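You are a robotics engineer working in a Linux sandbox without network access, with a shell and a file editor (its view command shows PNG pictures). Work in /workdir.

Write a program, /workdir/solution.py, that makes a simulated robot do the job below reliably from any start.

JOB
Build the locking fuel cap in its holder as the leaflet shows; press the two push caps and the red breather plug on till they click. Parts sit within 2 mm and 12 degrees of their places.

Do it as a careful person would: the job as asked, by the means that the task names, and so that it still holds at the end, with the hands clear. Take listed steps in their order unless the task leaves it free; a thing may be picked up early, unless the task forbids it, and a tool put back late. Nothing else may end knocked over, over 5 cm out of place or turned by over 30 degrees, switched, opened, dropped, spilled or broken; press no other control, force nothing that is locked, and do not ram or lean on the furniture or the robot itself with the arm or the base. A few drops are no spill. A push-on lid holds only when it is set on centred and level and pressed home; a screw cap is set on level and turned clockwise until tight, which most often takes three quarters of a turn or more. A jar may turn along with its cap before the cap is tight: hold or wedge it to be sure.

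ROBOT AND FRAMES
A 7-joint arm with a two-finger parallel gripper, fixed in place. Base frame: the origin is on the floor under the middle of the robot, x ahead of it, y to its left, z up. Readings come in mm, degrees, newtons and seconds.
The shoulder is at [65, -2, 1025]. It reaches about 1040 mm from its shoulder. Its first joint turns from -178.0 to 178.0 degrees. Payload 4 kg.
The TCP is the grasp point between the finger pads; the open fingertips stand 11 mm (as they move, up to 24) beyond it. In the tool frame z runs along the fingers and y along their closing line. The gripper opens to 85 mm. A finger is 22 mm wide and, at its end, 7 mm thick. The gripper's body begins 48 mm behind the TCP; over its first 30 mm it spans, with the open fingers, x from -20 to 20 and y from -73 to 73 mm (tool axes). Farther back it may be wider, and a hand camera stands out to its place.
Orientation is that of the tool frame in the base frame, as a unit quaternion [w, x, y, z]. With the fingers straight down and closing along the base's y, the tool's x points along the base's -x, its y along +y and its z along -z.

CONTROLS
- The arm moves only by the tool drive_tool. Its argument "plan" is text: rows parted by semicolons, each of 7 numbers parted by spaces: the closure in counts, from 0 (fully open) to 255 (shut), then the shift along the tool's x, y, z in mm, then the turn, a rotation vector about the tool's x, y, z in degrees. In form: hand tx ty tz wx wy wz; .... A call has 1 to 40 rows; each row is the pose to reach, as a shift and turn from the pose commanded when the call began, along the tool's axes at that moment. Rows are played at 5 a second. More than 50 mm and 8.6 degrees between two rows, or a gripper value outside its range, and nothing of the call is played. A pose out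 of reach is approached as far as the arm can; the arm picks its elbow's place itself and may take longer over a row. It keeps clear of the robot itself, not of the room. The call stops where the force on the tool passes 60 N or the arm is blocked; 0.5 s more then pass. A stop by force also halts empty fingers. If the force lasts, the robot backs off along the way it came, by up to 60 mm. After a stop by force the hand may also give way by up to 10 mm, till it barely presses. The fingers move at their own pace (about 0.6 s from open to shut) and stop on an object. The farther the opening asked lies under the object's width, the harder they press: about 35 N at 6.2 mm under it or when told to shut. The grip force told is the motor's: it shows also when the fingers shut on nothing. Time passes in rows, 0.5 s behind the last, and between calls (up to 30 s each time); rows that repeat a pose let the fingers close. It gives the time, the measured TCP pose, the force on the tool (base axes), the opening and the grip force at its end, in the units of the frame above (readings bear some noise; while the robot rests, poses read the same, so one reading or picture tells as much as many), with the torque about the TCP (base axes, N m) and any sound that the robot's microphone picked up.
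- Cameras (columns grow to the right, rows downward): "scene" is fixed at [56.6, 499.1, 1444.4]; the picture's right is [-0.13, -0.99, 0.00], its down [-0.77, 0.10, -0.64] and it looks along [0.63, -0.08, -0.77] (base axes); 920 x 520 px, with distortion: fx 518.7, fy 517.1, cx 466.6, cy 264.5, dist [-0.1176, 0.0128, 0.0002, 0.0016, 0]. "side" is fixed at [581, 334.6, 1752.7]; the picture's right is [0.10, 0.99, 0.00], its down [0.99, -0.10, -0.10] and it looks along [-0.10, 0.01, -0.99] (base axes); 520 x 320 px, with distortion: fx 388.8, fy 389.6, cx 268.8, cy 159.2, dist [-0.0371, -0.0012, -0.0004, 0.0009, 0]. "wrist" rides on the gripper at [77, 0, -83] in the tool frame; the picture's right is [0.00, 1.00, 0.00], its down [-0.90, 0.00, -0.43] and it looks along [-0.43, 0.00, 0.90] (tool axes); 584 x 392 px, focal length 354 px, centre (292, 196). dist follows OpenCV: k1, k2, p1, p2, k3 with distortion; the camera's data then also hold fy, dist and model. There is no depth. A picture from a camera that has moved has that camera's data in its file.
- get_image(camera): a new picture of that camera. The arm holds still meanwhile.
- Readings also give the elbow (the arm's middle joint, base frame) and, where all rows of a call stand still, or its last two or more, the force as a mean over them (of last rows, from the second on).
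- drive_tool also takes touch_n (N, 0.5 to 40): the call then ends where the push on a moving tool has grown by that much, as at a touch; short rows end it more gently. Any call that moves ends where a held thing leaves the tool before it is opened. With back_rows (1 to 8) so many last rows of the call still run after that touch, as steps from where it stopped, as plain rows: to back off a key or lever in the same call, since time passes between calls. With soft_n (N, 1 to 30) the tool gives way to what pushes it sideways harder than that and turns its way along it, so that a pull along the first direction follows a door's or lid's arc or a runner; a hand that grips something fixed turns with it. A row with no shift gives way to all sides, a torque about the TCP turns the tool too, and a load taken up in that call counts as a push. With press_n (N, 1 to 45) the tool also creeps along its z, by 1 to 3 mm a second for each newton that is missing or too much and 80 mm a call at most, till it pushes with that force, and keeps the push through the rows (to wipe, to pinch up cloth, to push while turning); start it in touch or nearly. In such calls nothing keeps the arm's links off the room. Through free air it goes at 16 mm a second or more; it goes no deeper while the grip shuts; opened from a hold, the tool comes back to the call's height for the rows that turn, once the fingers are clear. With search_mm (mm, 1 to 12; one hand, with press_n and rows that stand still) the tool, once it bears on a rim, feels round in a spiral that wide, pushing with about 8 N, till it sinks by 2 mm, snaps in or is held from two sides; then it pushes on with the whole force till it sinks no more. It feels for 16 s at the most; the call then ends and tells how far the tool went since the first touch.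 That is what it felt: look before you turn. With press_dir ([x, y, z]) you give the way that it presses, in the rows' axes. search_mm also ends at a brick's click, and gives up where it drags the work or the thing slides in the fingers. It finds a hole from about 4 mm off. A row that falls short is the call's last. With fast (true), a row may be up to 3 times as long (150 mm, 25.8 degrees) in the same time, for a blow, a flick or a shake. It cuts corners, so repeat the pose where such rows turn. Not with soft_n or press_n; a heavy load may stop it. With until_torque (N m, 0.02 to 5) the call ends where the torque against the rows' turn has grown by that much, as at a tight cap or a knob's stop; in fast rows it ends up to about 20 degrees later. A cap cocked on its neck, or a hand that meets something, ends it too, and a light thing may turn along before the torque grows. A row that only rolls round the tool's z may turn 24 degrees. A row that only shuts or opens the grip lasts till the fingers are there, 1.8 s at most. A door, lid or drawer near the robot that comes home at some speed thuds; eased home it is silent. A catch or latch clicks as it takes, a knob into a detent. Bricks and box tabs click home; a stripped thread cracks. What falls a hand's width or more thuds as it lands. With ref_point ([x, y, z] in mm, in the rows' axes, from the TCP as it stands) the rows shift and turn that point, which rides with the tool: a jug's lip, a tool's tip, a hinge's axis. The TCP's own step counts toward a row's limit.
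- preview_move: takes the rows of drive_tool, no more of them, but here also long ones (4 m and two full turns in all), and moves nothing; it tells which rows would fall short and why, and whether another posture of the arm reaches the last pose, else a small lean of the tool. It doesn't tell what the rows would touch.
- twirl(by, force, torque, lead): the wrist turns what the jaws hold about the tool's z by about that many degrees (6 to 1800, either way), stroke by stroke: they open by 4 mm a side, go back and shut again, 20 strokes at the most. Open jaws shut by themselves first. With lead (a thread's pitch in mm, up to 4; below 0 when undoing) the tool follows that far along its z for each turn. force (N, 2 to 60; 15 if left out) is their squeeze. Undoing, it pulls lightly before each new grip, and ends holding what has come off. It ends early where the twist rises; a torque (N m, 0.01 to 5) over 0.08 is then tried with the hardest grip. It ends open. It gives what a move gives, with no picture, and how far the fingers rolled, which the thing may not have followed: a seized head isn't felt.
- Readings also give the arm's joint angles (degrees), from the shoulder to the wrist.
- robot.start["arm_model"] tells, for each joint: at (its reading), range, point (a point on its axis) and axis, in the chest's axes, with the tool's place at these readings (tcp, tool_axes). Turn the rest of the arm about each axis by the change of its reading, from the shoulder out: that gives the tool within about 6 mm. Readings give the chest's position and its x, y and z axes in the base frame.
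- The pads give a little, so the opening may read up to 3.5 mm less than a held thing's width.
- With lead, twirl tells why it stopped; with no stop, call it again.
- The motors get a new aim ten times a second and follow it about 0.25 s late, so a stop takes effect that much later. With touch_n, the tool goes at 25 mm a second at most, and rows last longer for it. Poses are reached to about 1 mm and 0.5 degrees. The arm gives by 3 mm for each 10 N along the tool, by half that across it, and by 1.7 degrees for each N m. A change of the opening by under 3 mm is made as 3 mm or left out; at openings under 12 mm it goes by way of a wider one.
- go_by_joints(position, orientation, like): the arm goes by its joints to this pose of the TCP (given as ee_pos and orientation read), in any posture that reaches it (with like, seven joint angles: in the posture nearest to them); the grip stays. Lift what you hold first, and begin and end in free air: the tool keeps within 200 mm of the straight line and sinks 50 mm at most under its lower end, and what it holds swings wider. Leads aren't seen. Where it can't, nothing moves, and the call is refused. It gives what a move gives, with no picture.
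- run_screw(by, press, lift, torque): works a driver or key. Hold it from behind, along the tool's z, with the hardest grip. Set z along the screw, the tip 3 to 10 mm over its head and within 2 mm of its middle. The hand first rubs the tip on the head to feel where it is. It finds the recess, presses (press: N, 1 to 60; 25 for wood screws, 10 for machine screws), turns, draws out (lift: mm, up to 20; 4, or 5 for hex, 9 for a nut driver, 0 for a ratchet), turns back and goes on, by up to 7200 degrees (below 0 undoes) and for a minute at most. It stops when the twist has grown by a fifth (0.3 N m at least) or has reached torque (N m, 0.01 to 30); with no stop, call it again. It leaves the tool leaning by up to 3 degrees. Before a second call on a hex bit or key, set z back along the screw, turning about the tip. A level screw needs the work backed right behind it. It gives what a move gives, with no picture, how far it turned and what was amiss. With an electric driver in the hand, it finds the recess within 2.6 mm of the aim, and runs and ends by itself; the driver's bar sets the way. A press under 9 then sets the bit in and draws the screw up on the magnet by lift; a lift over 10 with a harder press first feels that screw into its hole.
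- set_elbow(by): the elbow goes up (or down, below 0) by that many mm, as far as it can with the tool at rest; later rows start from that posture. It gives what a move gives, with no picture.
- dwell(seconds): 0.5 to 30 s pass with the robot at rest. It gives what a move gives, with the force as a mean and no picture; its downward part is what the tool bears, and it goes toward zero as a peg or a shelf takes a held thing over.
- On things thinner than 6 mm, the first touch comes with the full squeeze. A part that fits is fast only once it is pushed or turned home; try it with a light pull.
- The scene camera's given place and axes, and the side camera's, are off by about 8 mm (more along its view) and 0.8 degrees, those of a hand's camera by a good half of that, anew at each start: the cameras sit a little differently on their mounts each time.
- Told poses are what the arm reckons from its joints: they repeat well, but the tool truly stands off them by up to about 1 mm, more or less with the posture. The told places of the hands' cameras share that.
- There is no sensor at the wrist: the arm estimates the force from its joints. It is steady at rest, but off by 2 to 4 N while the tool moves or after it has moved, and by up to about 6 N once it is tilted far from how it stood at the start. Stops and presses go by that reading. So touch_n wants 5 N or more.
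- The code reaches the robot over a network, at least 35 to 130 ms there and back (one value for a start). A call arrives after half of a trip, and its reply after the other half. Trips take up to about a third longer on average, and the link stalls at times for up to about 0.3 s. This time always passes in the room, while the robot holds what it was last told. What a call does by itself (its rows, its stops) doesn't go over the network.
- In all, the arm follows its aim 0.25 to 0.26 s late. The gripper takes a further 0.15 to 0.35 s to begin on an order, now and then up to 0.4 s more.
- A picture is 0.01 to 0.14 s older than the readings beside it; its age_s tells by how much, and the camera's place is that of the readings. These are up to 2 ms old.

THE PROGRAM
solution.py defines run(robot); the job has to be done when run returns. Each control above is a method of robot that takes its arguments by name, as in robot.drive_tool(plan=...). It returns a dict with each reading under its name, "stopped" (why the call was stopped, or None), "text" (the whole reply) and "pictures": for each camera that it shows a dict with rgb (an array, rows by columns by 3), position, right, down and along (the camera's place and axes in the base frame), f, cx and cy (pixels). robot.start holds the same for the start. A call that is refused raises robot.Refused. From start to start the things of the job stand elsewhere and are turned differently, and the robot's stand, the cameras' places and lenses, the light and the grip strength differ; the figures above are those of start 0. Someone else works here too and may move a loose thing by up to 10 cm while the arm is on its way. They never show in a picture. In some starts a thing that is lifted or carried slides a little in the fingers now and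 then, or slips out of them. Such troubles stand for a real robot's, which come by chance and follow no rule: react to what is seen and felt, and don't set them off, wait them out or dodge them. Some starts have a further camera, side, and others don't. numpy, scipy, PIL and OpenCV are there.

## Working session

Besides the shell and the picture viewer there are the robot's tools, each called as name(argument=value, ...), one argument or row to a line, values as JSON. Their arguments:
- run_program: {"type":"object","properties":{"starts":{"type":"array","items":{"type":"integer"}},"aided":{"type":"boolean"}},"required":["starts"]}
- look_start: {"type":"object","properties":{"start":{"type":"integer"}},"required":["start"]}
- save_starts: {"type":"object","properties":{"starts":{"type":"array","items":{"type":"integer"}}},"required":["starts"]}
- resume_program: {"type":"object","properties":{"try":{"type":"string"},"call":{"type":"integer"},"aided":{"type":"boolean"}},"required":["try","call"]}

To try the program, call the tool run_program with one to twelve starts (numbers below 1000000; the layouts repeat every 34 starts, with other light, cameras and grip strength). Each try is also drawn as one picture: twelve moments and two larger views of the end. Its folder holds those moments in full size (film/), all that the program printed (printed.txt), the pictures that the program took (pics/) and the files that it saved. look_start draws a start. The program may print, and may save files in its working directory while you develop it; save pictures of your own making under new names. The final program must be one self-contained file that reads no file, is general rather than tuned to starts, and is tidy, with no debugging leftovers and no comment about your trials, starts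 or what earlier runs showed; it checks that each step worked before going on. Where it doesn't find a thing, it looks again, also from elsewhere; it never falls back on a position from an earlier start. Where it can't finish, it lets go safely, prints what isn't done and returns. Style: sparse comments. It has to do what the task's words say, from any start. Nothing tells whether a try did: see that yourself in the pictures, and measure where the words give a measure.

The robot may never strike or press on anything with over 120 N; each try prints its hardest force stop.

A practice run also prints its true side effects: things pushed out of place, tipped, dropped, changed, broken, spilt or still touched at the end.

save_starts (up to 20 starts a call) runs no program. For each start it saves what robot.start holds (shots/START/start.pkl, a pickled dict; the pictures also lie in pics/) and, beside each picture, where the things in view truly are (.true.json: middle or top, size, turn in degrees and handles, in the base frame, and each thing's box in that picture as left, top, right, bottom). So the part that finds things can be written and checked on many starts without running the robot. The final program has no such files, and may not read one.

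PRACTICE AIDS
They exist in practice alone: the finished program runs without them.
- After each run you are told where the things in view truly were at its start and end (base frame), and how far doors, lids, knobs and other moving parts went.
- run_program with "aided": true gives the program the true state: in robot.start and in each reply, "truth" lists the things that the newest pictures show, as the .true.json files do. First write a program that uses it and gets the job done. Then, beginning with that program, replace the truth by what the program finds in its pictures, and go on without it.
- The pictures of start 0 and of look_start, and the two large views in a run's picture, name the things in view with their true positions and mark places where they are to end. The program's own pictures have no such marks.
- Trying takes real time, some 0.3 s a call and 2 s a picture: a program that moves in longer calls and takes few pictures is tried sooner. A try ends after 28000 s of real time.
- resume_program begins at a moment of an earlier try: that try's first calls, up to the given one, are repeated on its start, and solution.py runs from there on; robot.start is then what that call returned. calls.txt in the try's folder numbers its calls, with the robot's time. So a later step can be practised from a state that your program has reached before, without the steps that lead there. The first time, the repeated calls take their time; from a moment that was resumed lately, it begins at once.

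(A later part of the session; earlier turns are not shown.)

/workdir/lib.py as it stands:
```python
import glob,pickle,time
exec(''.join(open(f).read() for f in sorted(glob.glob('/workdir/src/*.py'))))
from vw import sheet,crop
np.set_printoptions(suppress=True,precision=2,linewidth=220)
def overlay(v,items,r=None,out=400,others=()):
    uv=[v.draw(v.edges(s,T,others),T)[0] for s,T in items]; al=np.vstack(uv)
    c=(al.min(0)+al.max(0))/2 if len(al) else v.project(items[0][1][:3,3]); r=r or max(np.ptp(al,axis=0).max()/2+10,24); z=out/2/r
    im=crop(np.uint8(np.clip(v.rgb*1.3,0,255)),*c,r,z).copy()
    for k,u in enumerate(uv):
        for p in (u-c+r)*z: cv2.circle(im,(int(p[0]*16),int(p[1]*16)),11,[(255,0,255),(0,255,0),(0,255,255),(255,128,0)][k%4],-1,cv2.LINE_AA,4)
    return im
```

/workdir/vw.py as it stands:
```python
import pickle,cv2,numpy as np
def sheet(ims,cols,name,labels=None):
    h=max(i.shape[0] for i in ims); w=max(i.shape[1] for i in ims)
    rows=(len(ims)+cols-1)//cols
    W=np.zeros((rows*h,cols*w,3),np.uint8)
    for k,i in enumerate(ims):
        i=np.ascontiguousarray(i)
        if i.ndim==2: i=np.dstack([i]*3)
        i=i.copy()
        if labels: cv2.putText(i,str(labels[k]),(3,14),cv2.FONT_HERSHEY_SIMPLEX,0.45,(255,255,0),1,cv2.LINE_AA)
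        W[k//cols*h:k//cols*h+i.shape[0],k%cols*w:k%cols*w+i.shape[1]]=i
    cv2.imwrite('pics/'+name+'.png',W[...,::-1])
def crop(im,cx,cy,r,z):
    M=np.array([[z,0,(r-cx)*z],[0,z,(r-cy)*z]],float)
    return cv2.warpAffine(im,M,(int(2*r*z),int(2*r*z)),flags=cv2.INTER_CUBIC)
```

```bash
cd /workdir && cat src/i_job.py dbg.py sm.py rl.py ed.py
```

```text
class Job:
    def __init__(self, robot):
        self.arm = Arm(robot)
        self.eye = Eye(self.arm)
        self.scene = self.hand = self.grasp = None
        self.todo, self.play, self.misses, self.presses = list(STEPS), {}, 0, 0

    def overhead(self, azimuth, out=585):
        """A view straight down on the bench at this bearing and distance from the shoulder."""
        at = self.arm.base + apply(spin(Z, azimuth), (out, 0, 105))
        T = self.eye.viewpoint(at, 0, azimuth - 90, angle_between(self.eye.mount[:3, 2], Z))
        if self.hand:
            self.hand.travel(T)
        elif not self.arm.follow([T]):
            raise Trouble("the arm was stopped on its way")
        return self.eye.look()

    def find_holder(self):
        arm = self.arm
        first = np.clip(heading(arm.now[:3, 3] - arm.base), -90, 90)
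        arm.grip(OPEN)
        arm.follow([moved(arm.aim, Z * max(arm.base[2] + 35 - arm.aim[2, 3], 0))])
        arm.unwind(first)
        for offset in (0, 17):
            bearings = [b for b in first + offset + 34 * np.arange(-6, 7) if abs(b) <= 95]
            for azimuth in sorted(bearings, key=lambda b: abs(b - first) + abs(b) / 4):
                holder, score = spot_holder(self.overhead(azimuth))
                if score > 0.5:
                    return holder
        raise Trouble("the holder wasn't found")

    def set_up(self):
        """Finds the holder, calibrates the camera on it and charts the bench."""
        arm, eye, holder = self.arm, self.eye, self.find_holder()
        azimuth = heading(holder[:3, 3] - arm.base)
        side = 1 if heading(arm.now[:3, 3] - arm.base) < azimuth else -1
        survey = [self.overhead(azimuth + 17 * k * side) for k in range(-2, 3)]
        sightings = []

        def sight(view, *doubt):
            T, score = sight_holder(view, holder, *doubt)
            if score > 0.5:
                sightings.append((view, inv(view.cam) @ T))
            return eye.calibrate(sightings, holder)[0] if sightings else holder

        def chart():
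            for view in survey:
                view.cam = view.told @ eye.fault
            self.scene = Scene(holder, survey)
            self.scene.find_furniture(survey)
            self.hand = Hand(arm, eye, self.scene)

        for k in (2, 1, 3):
            holder = sight(survey[k], 24, 4, 20)
        chart()
        close = []
        for distance, yaw, tilt in ((200, -66, 10), (155, -46, 0), (170, -126, 0), (160, -206, 0), (300, -226, 10)):
            T = eye.viewpoint(holder[:3, 3] + 20 * Z, distance, azimuth + yaw, tilt)
            if arm.reaches(T) and self.scene.obstacles()(apply(T, hand_points(OPEN)), 20) < 0:
                self.hand.travel(T)
                close.append(eye.look())
                holder = sight(close[-1], 16, 2, 16)
        if len(sightings) < 4:
            raise Trouble("the camera couldn't be calibrated on the holder")
        holder, _ = eye.calibrate(sightings, holder, eye.sight_fingertips(close))
        chart()
        self.scene.measure_shell([view for view, _ in sightings[-4:]])
        self.scene.find_parts(survey, [step.kind for step in STEPS])

    def search_for(self, kind, near, effort):
        """Looks from above for a part that isn't where it was: nearby at first, then all over the bench."""
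        centre = heading((self.scene.holder[:3, 3] if effort else near) - self.arm.base)
        steps = np.arange(-2, 3) * 17 + 8 * (effort % 2) if effort else (-8, 8)
        self.arm.grip(OPEN)
        views = [self.overhead(centre + step * (1 + effort // 3 / 3), (600, 610, 520)[effort % 3]) for step in steps]
        wanted = [step.kind for step in self.todo]
        for part in self.scene.loose:
            wanted.remove(part.kind)
        self.scene.find_parts(views, [k for k in wanted if effort or k is kind])

    def locate(self, step):
        """The part that was last handled for this step, or another of its kind, measured from close by."""
        scene, kind, near = self.scene, step.kind, self.arm.now[:3, 3]
        for effort in range(7):
            known = [part for part in scene.loose if part.kind is kind]
            if effort == 2 and not known:
                known = [Part(kind, scene.shell @ step.seats[0])]
                scene.loose += known
            if known:
                near, found = known[-1].middle, self.inspect(step, known[-1])
                scene.loose.remove(known[-1])
                if found:
                    scene.note(found)
                    return found
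                scene.decoys.append((kind, near))
            if effort < 6:
                self.search_for(kind, near, effort)
        raise Failure("the %s wasn't found" % kind.name)

    def inspect(self, step, part):
        scene, kind = self.scene, step.kind
        if scene.over_shell(part.middle):
            views = self.hand.look_twice(apply(scene.shell, 25 * Z))
            found = scene.examine_seat(views, kind, self.seats(step)[0], step.depth)
            if found.score > kind.seated and self.gap(step, found) < (7 if step.pressed else 1.8):
                return found
            found = scene.examine(views, part)
            return found if found.score > kind.seated + 0.05 else None
        found = scene.examine(self.hand.look_twice(part.middle), part)
        return found if found.score > 0.36 and not scene.taken(found.middle, -2, but=part) else None

    def seats(self, step):
        """The step's seats, shifted by the play of the part that they rest on."""
        return [self.play.get(step.parent, np.eye(4)) @ seat for seat in step.seats]

    def gap(self, step, part):
        """How far the part stands above its seat; endless if it isn't square over it."""
        miss = inv(self.scene.shell @ self.seats(step)[0]) @ part.T
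        turned = abs(wrap(yaw_of(miss), part.kind.period)) if part.kind.period else 0
        return miss[2, 3] if norm(miss[:2, 3]) < 1.7 and part.tilt < 8 and turned < 9 else np.inf

    def take(self, part, grasp):
        """Grips the part, checking its place on the way down, and lifts it."""
        arm, kind = self.arm, part.kind
        slack = (1.5, 1.5, 0.01, 0.01, 0.01, 3 if kind.period or 45 < part.tilt < 135 else 0.01)
        arm.grip(grasp.opening)
        self.hand.travel(moved(grasp.T, 28 * Z))
        for lowered in (False, True):
            T, agreement = fit([self.eye.look()], kind.shape, grasp.frame, slack, self.scene.screens(part))
            if agreement < 0.25 or norm((T - grasp.frame)[:3, 3]) > 3:
                raise Trouble("the %s isn't where it was" % kind.name)
            grasp.T, grasp.frame = T @ inv(grasp.held), T
            if not lowered:
                arm.follow([placed(grasp.T, [*grasp.T[:2, 3], arm.aim[2, 3]])])
                arm.slide(grasp.T[:3, 3] - arm.aim[:3, 3], 5, touch_n=8)
                if arm.now[2, 3] - grasp.T[2, 3] > grasp.give + 1.2:
                    self.scene.furniture.append(Block(apply(arm.now, hand_points(arm.width))[:108:6], np.eye(4)))
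                    raise Trouble("the fingers met something beside the %s" % kind.name)
        if norm((arm.now - grasp.T)[:2, 3]) > 1.2:
            arm.follow([grasp.T])
        # Rubber goes oval in a firm grip, so the fingers just touch it.
        arm.grip(grasp.width - ((0.7, 1.0, 1.4, 2.5)[self.misses % 4] if kind is GASKET else 9))
        if abs(arm.width - grasp.width + 1) > 4:
            raise Trouble("the grip on the %s is wrong" % kind.name)
        across = arm.now[:3, 1]
        grasp.T, grasp.frame = arm.now, moved(grasp.frame, across * (across @ (arm.now - grasp.T)[:3, 3]))
        self.grasp = grasp
        self.scene.loose.remove(part)
        if not arm.slide(28 * Z, 8):
            raise Trouble("the %s didn't come up" % kind.name)

    def measure_load(self, view, tolerance):
        """Updates how the part sits in the fingers; a small part that has slid can't be measured well."""
        grasp, kind = self.grasp, self.grasp.kind
        prior, turn = view.tool @ grasp.held, 2 if kind.period else 0.01
        T, agreement = fit([view], kind.shape, prior, (1, 1, 0.01, 0.01, 0.01, turn), axes=prior[:3, :3])
        if agreement < 0.22 or norm((T - prior)[:3, 3]) > tolerance:
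            raise Trouble("the %s has moved in the fingers" % kind.name)
        grasp.T, grasp.frame = view.tool, T

    @property
    def load(self):
        return apply(self.grasp.held, self.grasp.kind.hull)

    def let_go(self, gap):
        self.arm.slide(Z * max(self.arm.now[2, 3] - self.arm.aim[2, 3], 0))
        self.scene.loose.append(Part(self.grasp.kind, self.arm.now @ self.grasp.held))
        self.arm.grip(max(self.grasp.width, 8.5) + gap)
        self.grasp = None
        self.arm.lift(40)

    def put_down(self):
        """Sets the held part on the bare bench."""
        landing = self.hand.landing(self.grasp)
        if landing is None:
            raise Failure("there is no room to put the %s down" % self.grasp.kind.name)
        self.hand.travel(moved(landing, 18 * Z), self.load)
        self.arm.slide(-19.5 * Z, 2.5, touch_n=7)
        self.let_go(12)

    def relocate(self, part):
        """Moves the part to a free place within easy reach, turning it toward upright. False if it can't be had."""
        grasps = standing_grasps(part, CARRYING_GRIPS[part.kind], (-7, 0, 7)) if part.tilt < 45 else righting_grasps(part)
        for grasp in self.hand.feasible(part, grasps)[:6]:
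            if self.hand.landing(grasp, part) is not None:
                self.take(part, grasp)
                self.put_down()
                return True
        return False

    def make_room(self, part):
        """Moves away a loose part that stands close to this one."""
        scene = self.scene
        for other in sorted(scene.loose, key=lambda other: norm(other.middle - part.middle)):
            if other is not part and norm(other.middle - part.middle) < part.kind.radius + other.kind.radius + 35:
                seen = scene.examine(self.hand.look_twice(other.middle), other)
                other.T = seen.T if seen.score > 0.36 else other.T
                if self.relocate(other):
                    scene.loose.sort(key=lambda loose: loose is part)
                    return
        raise Trouble("the hand can't get at the %s" % part.kind.name)

    def align(self, step, seat):
        """Hovers over the seat until picture and part agree; gives the tool's pose with the part seated."""
        arm, scene, kind = self.arm, self.scene, step.kind
        shell, low = scene.shell, step.depth + 3.5
        for k, height in enumerate((max(50 - seat[2, 3], low), low, low, low)):
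            hover = moved(shell @ seat @ inv(self.grasp.held), Z * height)
            if k == 0 and norm((hover - arm.aim)[:2, 3]) > 10:
                self.hand.travel(hover, self.load)
            elif not arm.follow([hover], 6):
                raise Trouble("the arm was stopped over the shell")
            view = self.eye.look()
            self.measure_load(view, 1.0)
            shell, agreement = scene.shell_in(view, [(kind.shape, self.grasp.frame)])
            if agreement < 0.35:
                raise Trouble("the shell doesn't show as it should")
            goal = shell @ seat @ inv(self.grasp.held)
            if k and norm((goal - hover)[:2, 3]) < 0.3:
                break
        arm.follow([moved(goal, Z * low)], 6)
        return goal

    def insert(self, step, seat):
        arm = self.arm
        for _ in range(3):
            goal = self.align(step, seat)
            lowest = apply(inv(self.scene.shell) @ goal, hand_points(self.grasp.width))[:, 2].min()
            drop = max(step.floor - lowest, 0)
            arm.slide(Z * (goal[2, 3] + (drop if drop > 1 else -1) - arm.aim[2, 3]), 1.2, touch_n=7)
            if arm.now[2, 3] - goal[2, 3] - drop > min(step.depth - 2.5, 2.5):
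                arm.push(10, search_mm=2)
            if arm.now[2, 3] - goal[2, 3] - drop < 3.5:
                return self.let_go(4)
            arm.slide(12 * Z, 4)
        raise Trouble("the %s doesn't go in" % step.kind.name)

    def press(self, step):
        """Presses the gasket down with the open fingertips, or a cap or the plug with the shut ones."""
        arm, kind, seat = self.arm, step.kind, self.seats(step)[0]
        width, top = (47, seat[2, 3] + 5) if kind is GASKET else (0, seat[2, 3] + kind.height)
        frame = self.scene.shell @ shift(*seat[:2, 3], top)
        for yaw in (0, 90) if kind is GASKET else (0,):
            poses = [frame @ fingertips_at(yaw + flip, 0, 0, width) for flip in (0, 180)]
            home = min(poses, key=lambda T: self.hand.awkwardness(T) + 100 * (not arm.reaches(T)))
            arm.grip(width)
            self.hand.travel(moved(home, 9 * Z))
            arm.slide(-9 * Z, 2, touch_n=8)
            for force in (18, 30, 42, 45):
                arm.push(force)
                if arm.now[2, 3] - home[2, 3] < 0.8 if kind is GASKET else arm.clicks:
                    break
            arm.lift(45)

    def mount(self, step, part):
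        """Takes the part to its seat, or first to a better place if the hand can't do that at once."""
        for grasp in self.hand.feasible(part, standing_grasps(part, [step.grip])) if part.tilt < 45 else ():
            seat = self.hand.seat_for(grasp, self.seats(step))
            if seat is not None:
                self.take(part, grasp)
                self.measure_load(self.eye.look(), 1.5)
                self.arm.clicks = self.presses = 0
                return self.insert(step, seat)
        if not self.relocate(part):
            self.make_room(part)

    def advance(self, step):
        """Looks at the step's part and does what it needs next. True once it is home."""
        part, scene = self.locate(step), self.scene
        gap = self.gap(step, part)
        if gap < 1.8 and (not step.pressed or self.presses and (self.arm.clicks or self.presses > 1 or part.kind is GASKET)):
            seat, T = step.seats[0], inv(scene.shell) @ part.T
            turn = wrap(yaw_of(T) - yaw_of(seat), 180)
            self.play[step.kind] = pose(np.r_[np.clip((T - seat)[:2, 3], -0.35, 0.35), 0], Z * np.clip(turn, -3, 3))
            scene.assembly.append((step.kind.shape, pose((*T[:2, 3], seat[2, 3]), Z * yaw_of(T))))
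            scene.loose.remove(part)
            return True
        if step.pressed and gap < (7 if part.kind is GASKET else 4) and self.presses < 3:
            self.presses += 1
            self.press(step)
        else:
            self.mount(step, part)
        return False

    def recover(self):
        """Rises clear. What the fingers still hold is put down; what they lost is sought under them."""
        arm, grasp = self.arm, self.grasp
        if not grasp:
            arm.grip(max(arm.width, 9) + 4)
        arm.lift(30)
        if grasp:
            T = arm.now @ grasp.held
            if arm.width > grasp.width - 5 and (grasp.kind is not GASKET or self.scene.likeness([self.eye.look()], GASKET, T) > 0.3):
                return self.put_down()
            self.scene.loose.append(Part(grasp.kind, pose((*T[:2, 3], self.scene.ground(T[:3, 3])))))
            self.grasp = None

    def build(self):
        self.set_up()
        while self.todo:
            step, troubled, self.misses, self.presses, self.arm.clicks = self.todo[0], False, 0, 0, 0
            for _ in range(24):
                try:
                    if troubled:
                        self.recover()
                    troubled = False
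                    if self.advance(step):
                        break
                except Trouble as trouble:
                    print("Trying again, as %s." % trouble)
                    troubled, self.misses = True, self.misses + 1
            else:
                raise Failure("the %s couldn't be fitted" % step.kind.name)
            self.todo.pop(0)
        self.arm.lift(60)


def run(robot):
    job = Job(robot)
    try:
        job.build()
        print("The fuel cap is built.")
    except (Trouble, Failure, robot.Refused) as trouble:
        print("Stopped, as %s. Not fitted: %s." % (trouble, ", ".join(step.kind.name for step in job.todo)))


import pickle as _pk, time as _tm, traceback as _tb
np.set_printoptions(suppress=True, precision=2, linewidth=200)
_G = dict(n=0, truth=None, pic=None, log=[], ctx=[], t=0, job=None)
_NAME = {'fuel cap barrel':'barrel','seal spring':'spring','seal plate':'plate','rubber gasket':'gasket','latch body':'body','drive cam':'cam','brass latch':'latch','latch cover':'cover','push cap':'cap','breather plug':'plug','fuel cap shell':'shell'}
_SKIP = ('time_s','ee_pos','orientation','force','ft_torque','gripper_width','finger_force','joint angles','elbow','chest position','chest axes',"joints allow a turn about the tool's z of",'mean force','stops so far')
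_F = []
def _p(*a):
    _F.append(' '.join(str(x) for x in ('%4d %5.0f' % (_G['n'], _G['t']), ' ' * len(_G['ctx'])) + a))
class _Spy:
    def __init__(s, r): s.r = r; s.start = r.start; s.Refused = r.Refused
    def __getattr__(s, k):
        def f(**a):
            _G['n'] += 1; out = getattr(s.r, k)(**a); _G['t'] = out.get('time_s', _G['t'])
            if k == 'get_image': _G['truth'] = out.get('truth'); _G['pic'] = out['pictures'][a['camera']]
            else:
                extra = [l[:130] for l in out['text'].split('\n') if l.split(':')[0] not in _SKIP and l.strip()]
                how = {q: v for q, v in a.items() if q not in ('plan', 'press_dir')}
                if out['stopped'] or extra or (how and k == 'drive_tool'): _p('.', how if k == 'drive_tool' else k, 'z', out['ee_pos'][2], 'F', out['force'], 'w', out['gripper_width'], out['stopped'] or '', extra or '')
            return out
        return f
def _tr(kind, at):
    c = [t for t in _G['truth'] or [] if _NAME.get(t['name']) == kind]
    if not c: return ''
    t = min(c, key=lambda t: norm(np.array(t['centre']) - at))
    return 'TRUE d%s yaw %s tilt %s foot %s' % ((np.array(t['centre']) - at).round(1), t['yaw'], t['tilt'], t['foot_top_z'][0])
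def _wrap(cls, name, before=None, after=None):
    f = getattr(cls, name)
    def g(*a, **k):
        if before: _p(name, before(*a, **k))
        _G['ctx'].append(name)
        try: out = f(*a, **k)
        except Trouble as e:
            if not getattr(e, 'told', 0): e.told = 1; _p('TROUBLE', e, 'pic', len(_G['log']) - 1)
            raise
        finally: _G['ctx'].pop()
        if after: _p(name, '->', after(out, *a, **k))
        return out
    setattr(cls, name, g)
_look = Eye.look
def _lk(s):
    v = _look(s); j = _G['job']; g = j and j.grasp; v.index = len(_G['log'])
    _G['log'].append(dict({k: x for k, x in _G['pic'].items() if k != 'rgb'}, jpg=cv2.imencode('.jpg', v.rgb, [1, 97, cv2.IMWRITE_JPEG_SAMPLING_FACTOR, cv2.IMWRITE_JPEG_SAMPLING_FACTOR_444])[1], tag='/'.join(_G['ctx']), kind=g.kind.name if g else j and j.todo and j.todo[0].kind.name, w=s.arm.width, cam=v.cam, tool=v.tool, truth=_G['truth'], n=_G['n'],
        held=g.held if g else None, shell=j and j.scene and j.scene.shell, holder=j and j.scene and j.scene.holder, assembly=j and j.scene and [T for _, T in j.scene.assembly], white=j and j.scene and j.scene.white))
    return v
Eye.look = _lk
_fit = fit
def fit(views, shape, prior, *a, **k):
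    T, q = _fit(views, shape, prior, *a, **k)
    if _G['ctx'] and _G['ctx'][-1] in ('take', 'measure_load', 'shell_in', 'check_seated') or _G['ctx'][-1:] == ['measure_shell'] and shape is not HOLDER:
        _G['fits'] = _G.get('fits', []) + [(q, prior, T)]
        if _G['ctx'][-1] != 'check_seated':
            _p(_G['ctx'][-1], 'fit pic', views[-1].index, 'q %.2f' % q, 'd', (inv(prior) @ T)[:3, 3], 'r', turn_of(inv(prior) @ T))
    return T, q
_ps = lambda p: '%s %.2f at %s yaw %.0f tilt %.0f %s' % (p.kind.name, p.score, p.T[:3, 3], yaw_of(p.T), p.tilt, _tr(p.kind.name, p.middle))
_wrap(Job, 'set_up', after=lambda o, j: 'holder %s yaw %.1f fault %s %s flats %d leaflet %s loose %s' % (j.scene.holder[:3, 3], yaw_of(j.scene.holder), j.eye.fault[:3, 3], turn_of(j.eye.fault), len(j.scene.flats), j.scene.leaflet is not None, [(p.kind.name, round(p.score, 2)) for p in j.scene.loose]))
_wrap(Job, 'advance', before=lambda j, s: '======== %d ' % (12 - len(j.todo)) + s.kind.name)
_wrap(Job, 'search_for', before=lambda j, k, near, e: (k.name, e), after=lambda o, j, k, near, e: [_ps(p) for p in j.scene.loose if p.kind is k])
_wrap(Scene, 'examine', after=lambda o, s, v, p: _ps(o) + ' pic %d' % v[1].index)
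_wrap(Job, 'take', before=lambda j, p, g: 'tilt %.0f yaw %.0f open %.0f give %.1f cost %.0f swing %.0f posture %s' % (norm(yaw_and_lean(g.T)[1]), yaw_and_lean(g.T)[0], g.opening, g.give, g.cost, g.swing, np.array(j.arm.posture(g.T))), after=lambda o, j, p, g: 'w %.1f f %.1f' % (j.arm.width, j.arm.reply['finger_force']))
_wrap(Job, 'measure_load'); _wrap(Scene, 'shell_in'); _wrap(Scene, 'measure_shell')
_wrap(Job, 'align', after=lambda o, j, s, seat: 'goal z %.1f now-goal %s' % (o[2, 3], (j.arm.now - o)[:2, 3]))
_wrap(Job, 'insert'); _wrap(Scene, 'examine_seat', after=lambda o, s, v, k, seat, d: '%.2f d %s tilt %.0f pic %d %s' % (o.score, (inv(s.shell @ seat) @ o.T)[:3, 3], o.tilt, v[1].index, _tr(k.name, apply(s.shell @ seat, k.middle)))); _wrap(Job, 'make_room', before=lambda j, p: ''); _wrap(Job, 'press', before=lambda j, s: 'home z %.1f' % (j.scene.shell[2, 3] + s.seats[0][2, 3] + (5 + fingertip(47) if s.kind is GASKET else s.kind.height + fingertip(0))))
_wrap(Job, 'relocate', before=lambda j, p: ''); _wrap(Job, 'put_down', before=lambda j, *a: '', after=lambda o, j, *a: _ps(j.scene.loose[-1])); _wrap(Job, 'recover', before=lambda j: ''); _wrap(Job, 'locate')
_init = Job.__init__
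def _in(j, r): _init(j, r); _G['job'] = j
Job.__init__ = _in
_run = run
def run(robot):
    try: _run(_Spy(robot))
    except Exception: _p(_tb.format_exc()); print(_tb.format_exc()[-600:])
    finally:
        _p('END'); open('log.txt', 'w').write('\n'.join(_F) + '\n'); _pk.dump(_G['log'], open('shots.pkl', 'wb'))
_play = Arm.play
def _pl(a, poses, **how):
    ok = _play(a, poses, **how)
    if ok and _G['ctx'][-1:] in (['align'], ['insert']): _p('lag', len(poses), (a.now - a.aim)[:3, 3], (a.now - poses[-1])[:3, 3])
    return ok
Arm.play = _pl
import glob,sys,re
# compact summary: sm.py firstrun [lastrun]
a=int(sys.argv[1]); b=int(sys.argv[2]) if len(sys.argv)>2 else a
for d in sorted(glob.glob('runs/*_start*'),key=lambda d:(int(d[5:8]),int(d.split('start')[1]))):
    if not a<=int(d[5:8])<=b: continue
    try: L=open(d+'/log.txt').read().split('\n')
    except FileNotFoundError: continue
    out=[]; cur=cn=''
    for l in L:
        t=l[11:].strip()
        if t.startswith('advance'):
            k=t.split()[-1]
            n=t.split()[-2]; out.append('|'+k if (k,n)!=(cur,cn) else ''); cur=k; cn=n
        elif t.startswith('set_up'): out.append('z'+t.split(']')[0].split()[-1]+' n%d'%t.count('np.float'))
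        elif t.startswith('TROUBLE'): out.append(' <'+t[12:].replace('the '+cur+' ','').replace(cur+' ','')+' @'+l[:4].strip()+'>')
        elif t.startswith('relocate'): out.append(' RELOC')
        elif t.startswith('search_for ('): out.append(' SRCH'+t[-2])
        elif 'search_mm' in t: out.append(' sp' if cur!='plug' else '')
        elif t.startswith('make_room'): out.append(' ROOM')
        elif t.startswith('examine_seat'):
            q=float(t.split()[2]); dd=[float(x) for x in t.split('[')[1].split(']')[0].split()]
            if q<(.42 if cur=='barrel' else .62) or max(map(abs,dd[:2]))>1.3 or dd[2]>(5 if cur=='gasket' else 2.6 if cur in('cap','plug') else 1.3): out.append(' seat(%.2f %.1f %.1f %.1f p%s)'%(q,*dd,t.split('pic ')[1].split()[0]))
        elif t.startswith('examine'):
            m=re.search(r'(\S+) at .* tilt (\d+) TRUE d\[(.*)\] yaw \S+ tilt (\d+)',t); q=float(t.split()[3])
            if m:
                dd=max(abs(float(x)) for x in m.group(3).split())
                if q<(.42 if cur=='barrel' else .55) or dd>1.9 or abs(int(m.group(2))-int(m.group(4)))>5 or int(m.group(4))>3: out.append(' ex(%.2f d%.0f t%s/%s)'%(q,dd,m.group(2),m.group(4)))
            elif q<.55: out.append(' ex(%.2f)'%q)
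        elif t.startswith('. ') and ('thud' in t or 'left the tool' in t and cur!='gasket' or 'reach' in t or ('stopped' in t and 'as was asked' not in t and 'left the tool' not in t)):
            out.append(' ['+('thud' if 'thud' in t else 'left' if 'left the tool' in t else t[t.index('w ')+7:][:60])+' @'+l[:4].strip()+']')
        elif 'Traceback' in t: out.append(' CRASH')
    s=re.sub(r'\|\w+(?=\||$)','',''.join(out))
    print(d[5:],'%ss'%L[-2][:10].split()[1],s[:700],'=>',open(d+'/printed.txt').read().strip().split('\n')[-1][:90].replace('The fuel cap is built.','OK'))
from lib import *
import sys
KN={s.kind.name:s.kind for s in STEPS}
def rdir(run,start=None):
    return sorted(glob.glob('/workdir/runs/%03d_start%s'%(int(run),'*' if start is None else start)))[0]
def shots(run,start=None): return pickle.load(open(rdir(run,start)+'/shots.pkl','rb'))
def mk(l):
    l=dict(l,rgb=cv2.imdecode(l['jpg'],1)); v=View(l,l['w']); v.cam=l['cam']; v.tool=l['tool']; return v
if __name__=='__main__':
    # rl.py run start idx,idx [radius] [o]
    L=shots(sys.argv[1],sys.argv[2]); r=int(sys.argv[4]) if len(sys.argv)>4 else 0; ims=[]; idx=[]
    for q in sys.argv[3].split(','): idx+=list(range(int(q.split('-')[0]),int(q.split('-')[-1])+1))
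    for i in idx:
        l=L[i]; v=mk(l); im=np.uint8(np.clip(v.rgb*1.2,0,255))
        if not r: ims.append(cv2.resize(im,None,fx=.7,fy=.7,interpolation=cv2.INTER_AREA)); continue
        c=(292,196) if l['tag'].split('/')[-1] in('locate','make_room') else (292,255)
        if l['held'] is not None:
            k=KN[l['kind']]; c=v.project(apply(v.tool@l['held'],k.middle))
        im=crop(im,*c,r,160/r).copy()
        if l['held'] is not None and len(sys.argv)>5:
            T=v.tool@l['held']
            for p in (v.draw(v.edges(k.shape,T),T)[0]-c+r)*160/r: cv2.circle(im,(int(p[0]*16),int(p[1]*16)),11,(255,0,255),-1,cv2.LINE_AA,4)
        ims.append(im)
    sheet(ims,min(len(ims),4 if r else 3),'a',['%d %s'%(i,L[i]['tag'].split('/')[-1]) for i in idx])
def sub(f,a,b):
    f='/workdir/'+(f if f.endswith('.py') else [g for g in __import__('glob').glob('src/%s_*.py'%f,root_dir='/workdir')][0])
    s=open(f).read(); assert s.count(a)==1,(f,a,s.count(a)); open(f,'w').write(s.replace(a,b))
```

```bash
cd /workdir && for s in 1 8 17 7; do echo "=== $s"; awk '/======== 3 gasket/{p=1} /======== 4 body/{p=0} p' runs/025_start$s/log.txt | cut -c1-190 | grep -v "lag\|measure_shell\|shell_in" | head -60; done
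```

```text
=== 1
 136   204  advance ======== 3 gasket
 141   212    examine -> gasket 0.89 at [221.75 536.09 760.34] yaw 0 tilt 0 TRUE d[ 0.2 -0.1 -1. ] yaw -65.0 tilt 0 foot 760.0 pic 48
 141   212   take tilt 0 yaw -105 open 72 give 3.0 cost 6 swing 0 posture [171.87  48.73   1.78]
 144   219    take fit pic 49 q 0.89 d [ 0.11  0.12 -0.  ] r [ 0. -0.  0.]
 146   221    . {'touch_n': 8} z 776.4 F [0.0, 0.4, 0.7] w 72.3  
 147   221    take fit pic 50 q 0.86 d [-0.32 -0.52 -0.  ] r [-0. -0.  0.]
 149   224   take -> w 57.2 f 0.0
 150   224    measure_load fit pic 51 q 0.06 d [-0.02  0.04 -0.  ] r [ 0. -0.  0.]
 150   224    TROUBLE the gasket has moved in the fingers pic 51
 150   224  recover 
 152   226  advance ======== 3 gasket
 157   233    examine -> gasket 0.88 at [222.08 535.83 760.34] yaw 0 tilt 0 TRUE d[-0.1  0.2 -1. ] yaw -65.0 tilt 0 foot 760.0 pic 54
 157   233   take tilt 0 yaw -105 open 72 give 3.0 cost 6 swing 0 posture [172.03  48.71   1.82]
 160   239    take fit pic 55 q 0.88 d [ 0.29  0.2  -0.  ] r [ 0. -0. -0.]
 162   242    . {'touch_n': 8} z 776.5 F [-0.7, 0.4, -0.2] w 72.3  
 163   242    take fit pic 56 q 0.87 d [-0.13 -0.18 -0.  ] r [ 0. -0. -0.]
 165   244   take -> w 57.2 f 0.0
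 166   244    measure_load fit pic 57 q 0.06 d [0.06 0.08 0.  ] r [-0.  0. -0.]
 166   244    TROUBLE the gasket has moved in the fingers pic 57
 166   244  recover 
 168   246  advance ======== 3 gasket
 173   253    examine -> gasket 0.87 at [222.12 536.87 760.34] yaw 0 tilt 0 TRUE d[ 0.9  0.1 -1. ] yaw -65.0 tilt 0 foot 760.0 pic 60
 173   253   take tilt 0 yaw -105 open 72 give 3.0 cost 6 swing 0 posture [171.02  48.85   1.79]
 176   259    take fit pic 61 q 0.89 d [ 0.06 -0.27 -0.  ] r [ 0. -0. -0.]
 178   262    . {'touch_n': 8} z 776.9 F [-0.3, 1.1, -0.2] w 72.3  
 179   262    take fit pic 62 q 0.84 d [ 0.25 -0.12 -0.  ] r [ 0. -0.  0.]
 181   265   take -> w 57.2 f 0.0
 182   265    measure_load fit pic 63 q 0.09 d [ 0.15  0.17 -0.  ] r [ 0.  0. -0.]
 182   265    TROUBLE the gasket has moved in the fingers pic 63
 182   265  recover 
 184   267  advance ======== 3 gasket
 189   274    examine -> gasket 0.89 at [222.21 536.82 760.34] yaw 0 tilt 0 TRUE d[ 0.8  0.2 -1. ] yaw -65.0 tilt 0 foot 760.0 pic 66
 189   274   take tilt 0 yaw -105 open 72 give 3.0 cost 6 swing 0 posture [171.05  48.85   1.8 ]
 192   280    take fit pic 67 q 0.89 d [ 0.11 -0.31 -0.  ] r [ 0. -0. -0.]
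 194   283    . {'touch_n': 8} z 776.9 F [-0.4, -0.1, -0.3] w 72.3  
 195   283    take fit pic 68 q 0.85 d [-0.2  -0.18 -0.  ] r [ 0. -0. -0.]
 196   286    . {} z 776.8 F [-0.6, 0.2, -0.2] w 56.7 stopped in row 2: the held thing left the tool; the commanded pose is now the measured one ['stopped in row 2: the held thing left the t
 197   287   take -> w 55.6 f 0.1
 198   287    measure_load fit pic 69 q 0.07 d [-0.06 -0.23  0.  ] r [-0.  0.  0.]
 198   287    TROUBLE the gasket has moved in the fingers pic 69
 198   287  recover 
 200   289  advance ======== 3 gasket
 205   296    examine -> gasket 0.87 at [221.57 535.19 760.34] yaw 0 tilt 0 TRUE d[ 0.4 -0.2 -1. ] yaw -61.0 tilt 0 foot 760.0 pic 72
 205   296   take tilt 0 yaw -105 open 72 give 3.0 cost 6 swing 0 posture [172.78  48.6    1.79]
 208   302    take fit pic 73 q 0.90 d [-0.18 -0.06 -0.  ] r [ 0. -0.  0.]
 210   305    . {'touch_n': 8} z 776.7 F [-0.2, 1.0, -0.1] w 72.3  
 211   305    take fit pic 74 q 0.87 d [ 0.37 -0.2  -0.  ] r [ 0. -0. -0.]
 213   308   take -> w 57.2 f 0.0
 214   308    measure_load fit pic 75 q 0.09 d [ 0.4   0.34 -0.  ] r [ 0. -0. -0.]
 214   308    TROUBLE the gasket has moved in the fingers pic 75
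 214   308  recover 
 216   310  advance ======== 3 gasket
 221   317    examine -> gasket 0.87 at [220.88 534.88 760.34] yaw 0 tilt 0 TRUE d[ 0.1  0.1 -1. ] yaw -60.0 tilt 0 foot 760.0 pic 78
 221   317   take tilt 0 yaw -120 open 72 give 3.0 cost 6 swing 0 posture [173.27  48.53 -13.27]
 224   324    take fit pic 79 q 0.88 d [ 0.48 -0.2  -0.  ] r [ 0. -0.  0.]
 226   327    . {'touch_n': 8} z 777.0 F [-0.4, 0.9, 0.9] w 72.3  
 227   327    take fit pic 80 q 0.88 d [-0.32 -0.01 -0.  ] r [-0. -0. -0.]
 229   330   take -> w 57.7 f 0.6
 230   330    measure_load fit pic 81 q 0.60 d [ 0.9   0.13 -0.  ] r [0. 0. 0.]
 232   333      measure_load fit pic 82 q 0.49 d [ 0.02 -0.01  0.  ] r [ 0.  0. -0.]
=== 8
 111   192  advance ======== 3 gasket
 116   200    examine -> gasket 0.88 at [302.65 355.59 760.3 ] yaw -0 tilt 0 TRUE d[ 0.3 -0.6 -1. ] yaw -44.0 tilt 0 foot 760.0 pic 40
 116   200   take tilt 0 yaw -135 open 72 give 3.0 cost 7 swing 0 posture [300.23  32.12 -10.72]
 119   206    take fit pic 41 q 0.90 d [-0.13  0.29 -0.  ] r [ 0. -0.  0.]
 121   209    . {'touch_n': 8} z 776.5 F [0.1, -0.3, -2.2] w 72.5  
 122   209    take fit pic 42 q 0.87 d [ 0.03 -0.32 -0.  ] r [ 0. -0.  0.]
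 124   212   take -> w 57.6 f 1.1
 125   212    measure_load fit pic 43 q 0.55 d [ 1.2   0.03 -0.  ] r [ 0.  0. -0.]
 127   214      measure_load fit pic 44 q -0.10 d [ 0.16  0.04 -0.  ] r [ 0. -0. -0.]
 127   214      TROUBLE the gasket has moved in the fingers pic 44
 127   214  recover 
 129   216  advance ======== 3 gasket
 134   223    examine_seat -> 0.65 d [ 0.15  0.18 -0.52] tilt 5 pic 47 TRUE d[-91.2  22.  -10.2] yaw -52.0 tilt 1 foot 752.0
 134   223   press home z 787.7
 137   228    . {'touch_n': 8} z 787.2 F [1.7, 0.0, 0.3] w 47.3  
 138   230    . {'press_n': 18} z 783.6 F [-4.4, -2.7, 18.4] w 45.1  
 139   232    . {} z 797.0 F [0.6, 0.4, -2.3] w 46.8 stopped in row 4: the held thing left the tool; the commanded pose is now the measured one ['stopped in row 4: the held thing left the to
 143   239    . {'touch_n': 8} z 788.0 F [-0.1, 1.3, -0.9] w 46.8  
 144   242    . {'press_n': 18} z 783.8 F [-1.1, -1.2, 15.6] w 44.9  
 145   243    . {} z 793.7 F [1.8, -0.4, 0.0] w 55.9 stopped in row 4: the held thing left the tool; the commanded pose is now the measured one ['stopped in row 4: the held thing left the to
 146   244  advance ======== 3 gasket
 151   251    examine_seat -> 0.65 d [0.38 0.64 0.14] tilt 1 pic 49 TRUE d[-91.6  21.9 -10.2] yaw -52.0 tilt 1 foot 752.0
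=== 17
 115   201  advance ======== 3 gasket
 120   210    examine -> gasket 0.94 at [304.02 542.85 760.22] yaw 0 tilt 0 TRUE d[-0.   0.1 -0.9] yaw -49.0 tilt 0 foot 760.0 pic 42
 120   210   take tilt 0 yaw -120 open 72 give 3.0 cost 6 swing 0 posture [136.8   53.93  -5.81]
 123   215    take fit pic 43 q 0.93 d [ 0.03  0.52 -0.  ] r [ 0. -0. -0.]
 125   218    . {'touch_n': 8} z 776.5 F [3.5, 0.4, 1.9] w 72.4  
 126   218    take fit pic 44 q 0.91 d [ 0.09 -0.41 -0.  ] r [ 0. -0.  0.]
 128   221   take -> w 57.1 f 0.1
 129   221    measure_load fit pic 45 q 0.00 d [ 0.16 -0.19 -0.  ] r [ 0. -0.  0.]
 129   221    TROUBLE the gasket has moved in the fingers pic 45
 129   221  recover 
 131   223  advance ======== 3 gasket
 136   230    examine -> gasket 0.92 at [303.6  542.6  760.22] yaw 0 tilt 0 TRUE d[-0.6  0.4 -0.9] yaw -50.0 tilt 0 foot 760.0 pic 48
 136   230   take tilt 0 yaw -105 open 72 give 3.0 cost 6 swing 0 posture [137.2   53.87   9.16]
 139   236    take fit pic 49 q 0.92 d [ 0.16 -0.09 -0.  ] r [ 0. -0. -0.]
 141   239    . {'touch_n': 8} z 776.2 F [2.2, -1.3, 3.5] w 72.4  
 142   239    take fit pic 50 q 0.93 d [-0.26  0.06 -0.  ] r [ 0. -0.  0.]
 144   242   take -> w 57.6 f 0.9
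 145   242    measure_load fit pic 51 q 0.60 d [ 1.   -0.18 -0.  ] r [-0.  0.  0.]
 147   245      measure_load fit pic 52 q -0.09 d [ 0.13  0.31 -0.  ] r [ 0. -0.  0.]
 147   245      TROUBLE the gasket has moved in the fingers pic 52
 147   245  recover 
 149   246  advance ======== 3 gasket
 154   254    examine_seat -> 0.70 d [ 0.72  0.89 -0.21] tilt 2 pic 55 TRUE d[-85.3  59.1 -13.1] yaw -70.0 tilt 17 foot 737.0
 154   254   press home z 787.6
 157   260    . {'touch_n': 8} z 787.5 F [2.0, 0.4, 1.5] w 47.3  
 158   262    . {'press_n': 18} z 783.0 F [-2.0, -1.9, 18.3] w 45.6  
 162   270    . {'touch_n': 8} z 782.8 F [2.1, -1.4, 3.2] w 47.6 stopped in row 5: the force on the tool changed by as much as was asked; the commanded pose now lies on the row's line, as fa
 163   272    . {'press_n': 18} z 783.1 F [-1.0, -4.3, 18.0] w 45.2  
 164   273    . {} z 796.0 F [3.1, -0.9, -0.6] w 47.3 stopped in row 4: the held thing left the tool; the commanded pose is now the measured one ['stopped in row 4: the held thing left the t
 165   275  advance ======== 3 gasket
 170   282    examine_seat -> 0.67 d [ 0.19  0.63 -0.02] tilt 5 pic 57 TRUE d[-85.4  58.8 -13.1] yaw -70.0 tilt 17 foot 737.0
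=== 7
 130   204  advance ======== 3 gasket
 135   214    examine -> gasket 0.87 at [307.13 431.02 760.09] yaw 0 tilt 0 TRUE d[-0.1 -0.  -0.8] yaw -51.0 tilt 0 foot 760.0 pic 45
 135   214   take tilt 0 yaw -120 open 72 give 3.0 cost 6 swing 0 posture [234.48  40.29  -0.16]
 138   220    take fit pic 46 q 0.86 d [ 0.28 -0.36 -0.  ] r [ 0. -0. -0.]
 140   223    . {'touch_n': 8} z 776.9 F [0.7, 0.2, 1.6] w 72.4  
 141   223    take fit pic 47 q 0.83 d [-0.01 -0.09 -0.  ] r [ 0. -0. -0.]
 143   226   take -> w 57.7 f 0.4
 144   226    measure_load fit pic 48 q 0.72 d [ 0.01 -0.1  -0.  ] r [ 0. -0. -0.]
 146   230      measure_load fit pic 49 q 0.69 d [-0.02  0.01 -0.  ] r [ 0. -0. -0.]
 148   231      measure_load fit pic 50 q 0.70 d [-0.05  0.    0.  ] r [ 0.  0. -0.]
 149   232    align -> goal z 778.5 now-goal [0.11 0.59]
 150   235    . {'touch_n': 7} z 781.0 F [1.4, -0.2, 2.6] w 58.1  
 153   238  advance ======== 3 gasket
 158   245    examine_seat -> 0.82 d [-0.22  0.32  4.53] tilt 0 pic 52 TRUE d[0.6 0.4 4. ] yaw -81.0 tilt 0 foot 766.0
 158   245   press home z 787.5
 161   251    . {'touch_n': 8} z 791.1 F [0.3, -0.8, 4.7] w 47.2  
 162   253    . {'press_n': 18} z 787.5 F [-3.2, -1.7, 18.3] w 48.3  
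 163   254    . {} z 800.5 F [0.2, -0.4, -1.0] w 47.2 stopped in row 4: the held thing left the tool; the commanded pose is now the measured one ['stopped in row 4: the held thing left the t
 167   262    . {'touch_n': 8} z 788.1 F [0.2, 0.8, 0.6] w 47.2  
 168   264    . {'press_n': 18} z 787.5 F [-4.4, -2.6, 17.7] w 47.9  
 169   265    . {} z 801.2 F [0.6, 0.5, -0.1] w 47.2 stopped in row 4: the held thing left the tool; the commanded pose is now the measured one ['stopped in row 4: the held thing left the to
 170   266  advance ======== 3 gasket
 175   273    examine_seat -> 0.84 d [-0.07  0.77  0.22] tilt 0 pic 54 TRUE d[ 0.3  0.2 -0. ] yaw -81.0 tilt 0 foot 761.0
```

```bash
cd /workdir && python rl.py 25 1 50,51,68,69,80,81 && grep -n "gasket" -il x*.py e*.py m*.py; sed -n 140,152p runs/025_start1/calls.txt | cut -c1-200
```

```text
x1.py
x2.py
x3.py
e1.py
e2.py
ex.py
m6.py
m7.py
140 212.5 s drive_tool
141 212.6 s get_image
142 215.1 s drive_tool
143 218.6 s drive_tool
144 218.7 s get_image
145 219.5 s drive_tool
146 221.3 s drive_tool
147 221.4 s get_image
148 222.8 s drive_tool
149 224.2 s drive_tool
150 224.3 s get_image
151 225.7 s drive_tool
152 225.8 s get_image
```

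View /workdir/pics/a.png

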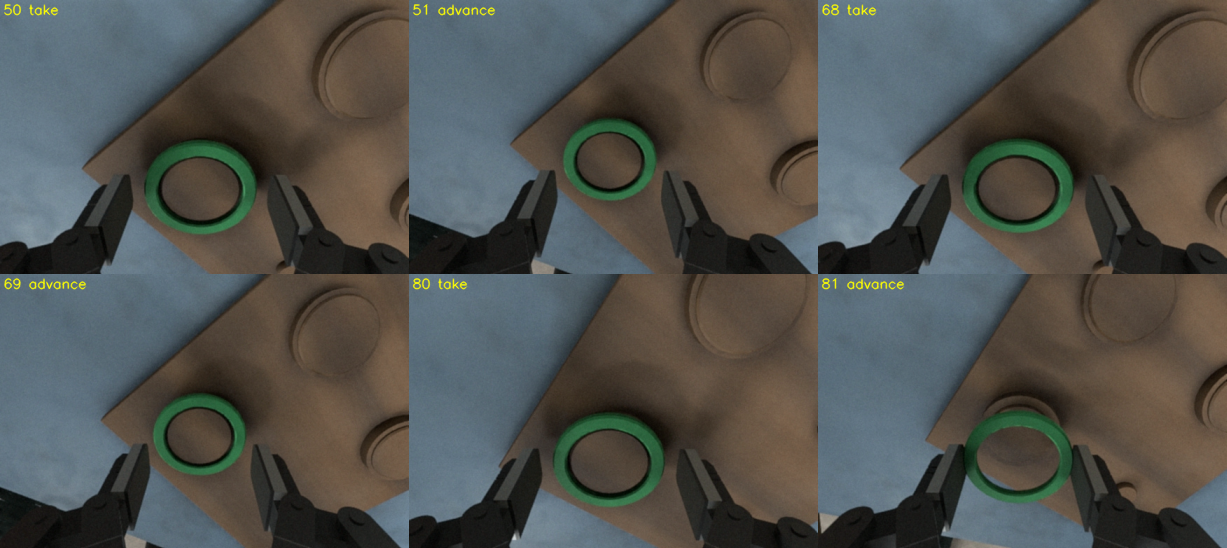

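```bash
cd /workdir && grep -n -i -B1 -A12 "gasket" x3.py | head -80; ls runs | head -40; cat lib.py | head -40
```

```text
2-    np.set_printoptions(suppress=True,precision=2,linewidth=200)
3:    e=Exp(robot); a=e.arm; sh=SHAPES['gasket']
4:    tr=lambda:[(t['centre'],t['foot_top_z'],t['tilt']) for t in e.truth if 'gasket' in t['name']]
5-    wf=lambda:(a.width,a.reply['finger_force'],'L' if a.reply['stopped'] else '')
6-    try:
7-        P=pose((282.46,496.85,760.22)); yaw=-60
8-        a.grip(63); G=hand_pose(apply(P,[0,0,-3.5+fingertip(56)]),yaw); e.go(moved(G,Z*20),h=790); a.slide(G[:3,3]-a.aim[:3,3],5); a.grip(57.67); print(wf())
9-        a.slide(Z*20,3); P=pose((400,300,740.22)); G=hand_pose(apply(P,[0,0,.7+fingertip(56)]),yaw); a.follow([placed(G,[400,300,a.aim[2,3]]),G],20); a.grip(66); print(wf())
10-        for w in (57.67,57.33,57,56.33,55,52,48,42,'wall3','wall0'):
11-            a.follow([hand_pose(P[:3,3]+Z*50,yaw)]); a.grip(63 if type(w)!=str else 18)
12-            v=e.look('pre'); c=tr()[0][0]; P=pose((c[0],c[1],740.22)); P,q=fit([v],sh,P,[2,2,.01,.01,.01,.01]); print('==',w,P[:3,3],q)
13-            if type(w)==str: G=hand_pose(apply(P,[0,0,.8+fingertip(7)]),yaw)@shift(0,24.8,0); w=int(w[4:])
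14-            else: G=hand_pose(apply(P,[0,0,.8+fingertip(w)]),yaw)
15-            a.follow([moved(G,Z*8)]); a.slide(G[:3,3]-a.aim[:3,3],4)
16-            a.grip(w); log=[wf()]
003_start0
004_start0
005_start0
006_start0
007_start0
008_start0
009_start0
010_start0
011_start0
012_start0
013_start0
014_start0
015_start0
016_start0
017_start0
018_start0
019_start20
019_start9
020_start2
020_start22
020_start5
021_start0
021_start1
021_start10
021_start11
021_start12
021_start22
021_start3
021_start4
021_start6
021_start7
021_start8
021_start9
022_start13
022_start14
022_start15
022_start16
022_start17
022_start18
022_start19
import glob,pickle,time
exec(''.join(open(f).read() for f in sorted(glob.glob('/workdir/src/*.py'))))
from vw import sheet,crop
np.set_printoptions(suppress=True,precision=2,linewidth=220)
def overlay(v,items,r=None,out=400,others=()):
    uv=[v.draw(v.edges(s,T,others),T)[0] for s,T in items]; al=np.vstack(uv)
    c=(al.min(0)+al.max(0))/2 if len(al) else v.project(items[0][1][:3,3]); r=r or max(np.ptp(al,axis=0).max()/2+10,24); z=out/2/r
    im=crop(np.uint8(np.clip(v.rgb*1.3,0,255)),*c,r,z).copy()
    for k,u in enumerate(uv):
        for p in (u-c+r)*z: cv2.circle(im,(int(p[0]*16),int(p[1]*16)),11,[(255,0,255),(0,255,0),(0,255,255),(255,128,0)][k%4],-1,cv2.LINE_AA,4)
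    return im
```

```bash
cd /workdir && tail -12 x3.py; for r in 012 013 014 015 016 017 018; do echo "--- $r"; grep -c . runs/${r}_start0/printed.txt; grep -l "wall\|== 5" runs/${r}_start0/printed.txt; done
```

```text
            if type(w)==str: G=hand_pose(apply(P,[0,0,.8+fingertip(7)]),yaw)@shift(0,24.8,0); w=int(w[4:])
            else: G=hand_pose(apply(P,[0,0,.8+fingertip(w)]),yaw)
            a.follow([moved(G,Z*8)]); a.slide(G[:3,3]-a.aim[:3,3],4)
            a.grip(w); log=[wf()]
            for i in range(2): a.play([a.aim]); log.append(wf())
            z0=a.now[2,3]; a.slide(Z*10,3); log.append(wf()); e.look('g %s'%w); t1=tr()
            up=a.aim; a.follow([moved(up,(50,0,0)),up,moved(up,(50,0,0)),up],25); log.append(wf())
            for i in range(2): a.play([a.aim]*5); log.append(wf())
            v=e.look('s'); print('  ',log,'\n  ',t1,tr(),a.now[2,3]-z0)
            a.slide(Z*-9,3); a.grip(63 if w>20 else 16)
    finally:
        pickle.dump(e.log,open('shots.pkl','wb'))
--- 012
29
runs/012_start0/printed.txt
--- 013
24
--- 014
22
runs/014_start0/printed.txt
--- 015
32
runs/015_start0/printed.txt
--- 016
14
--- 017
28
--- 018
148
```

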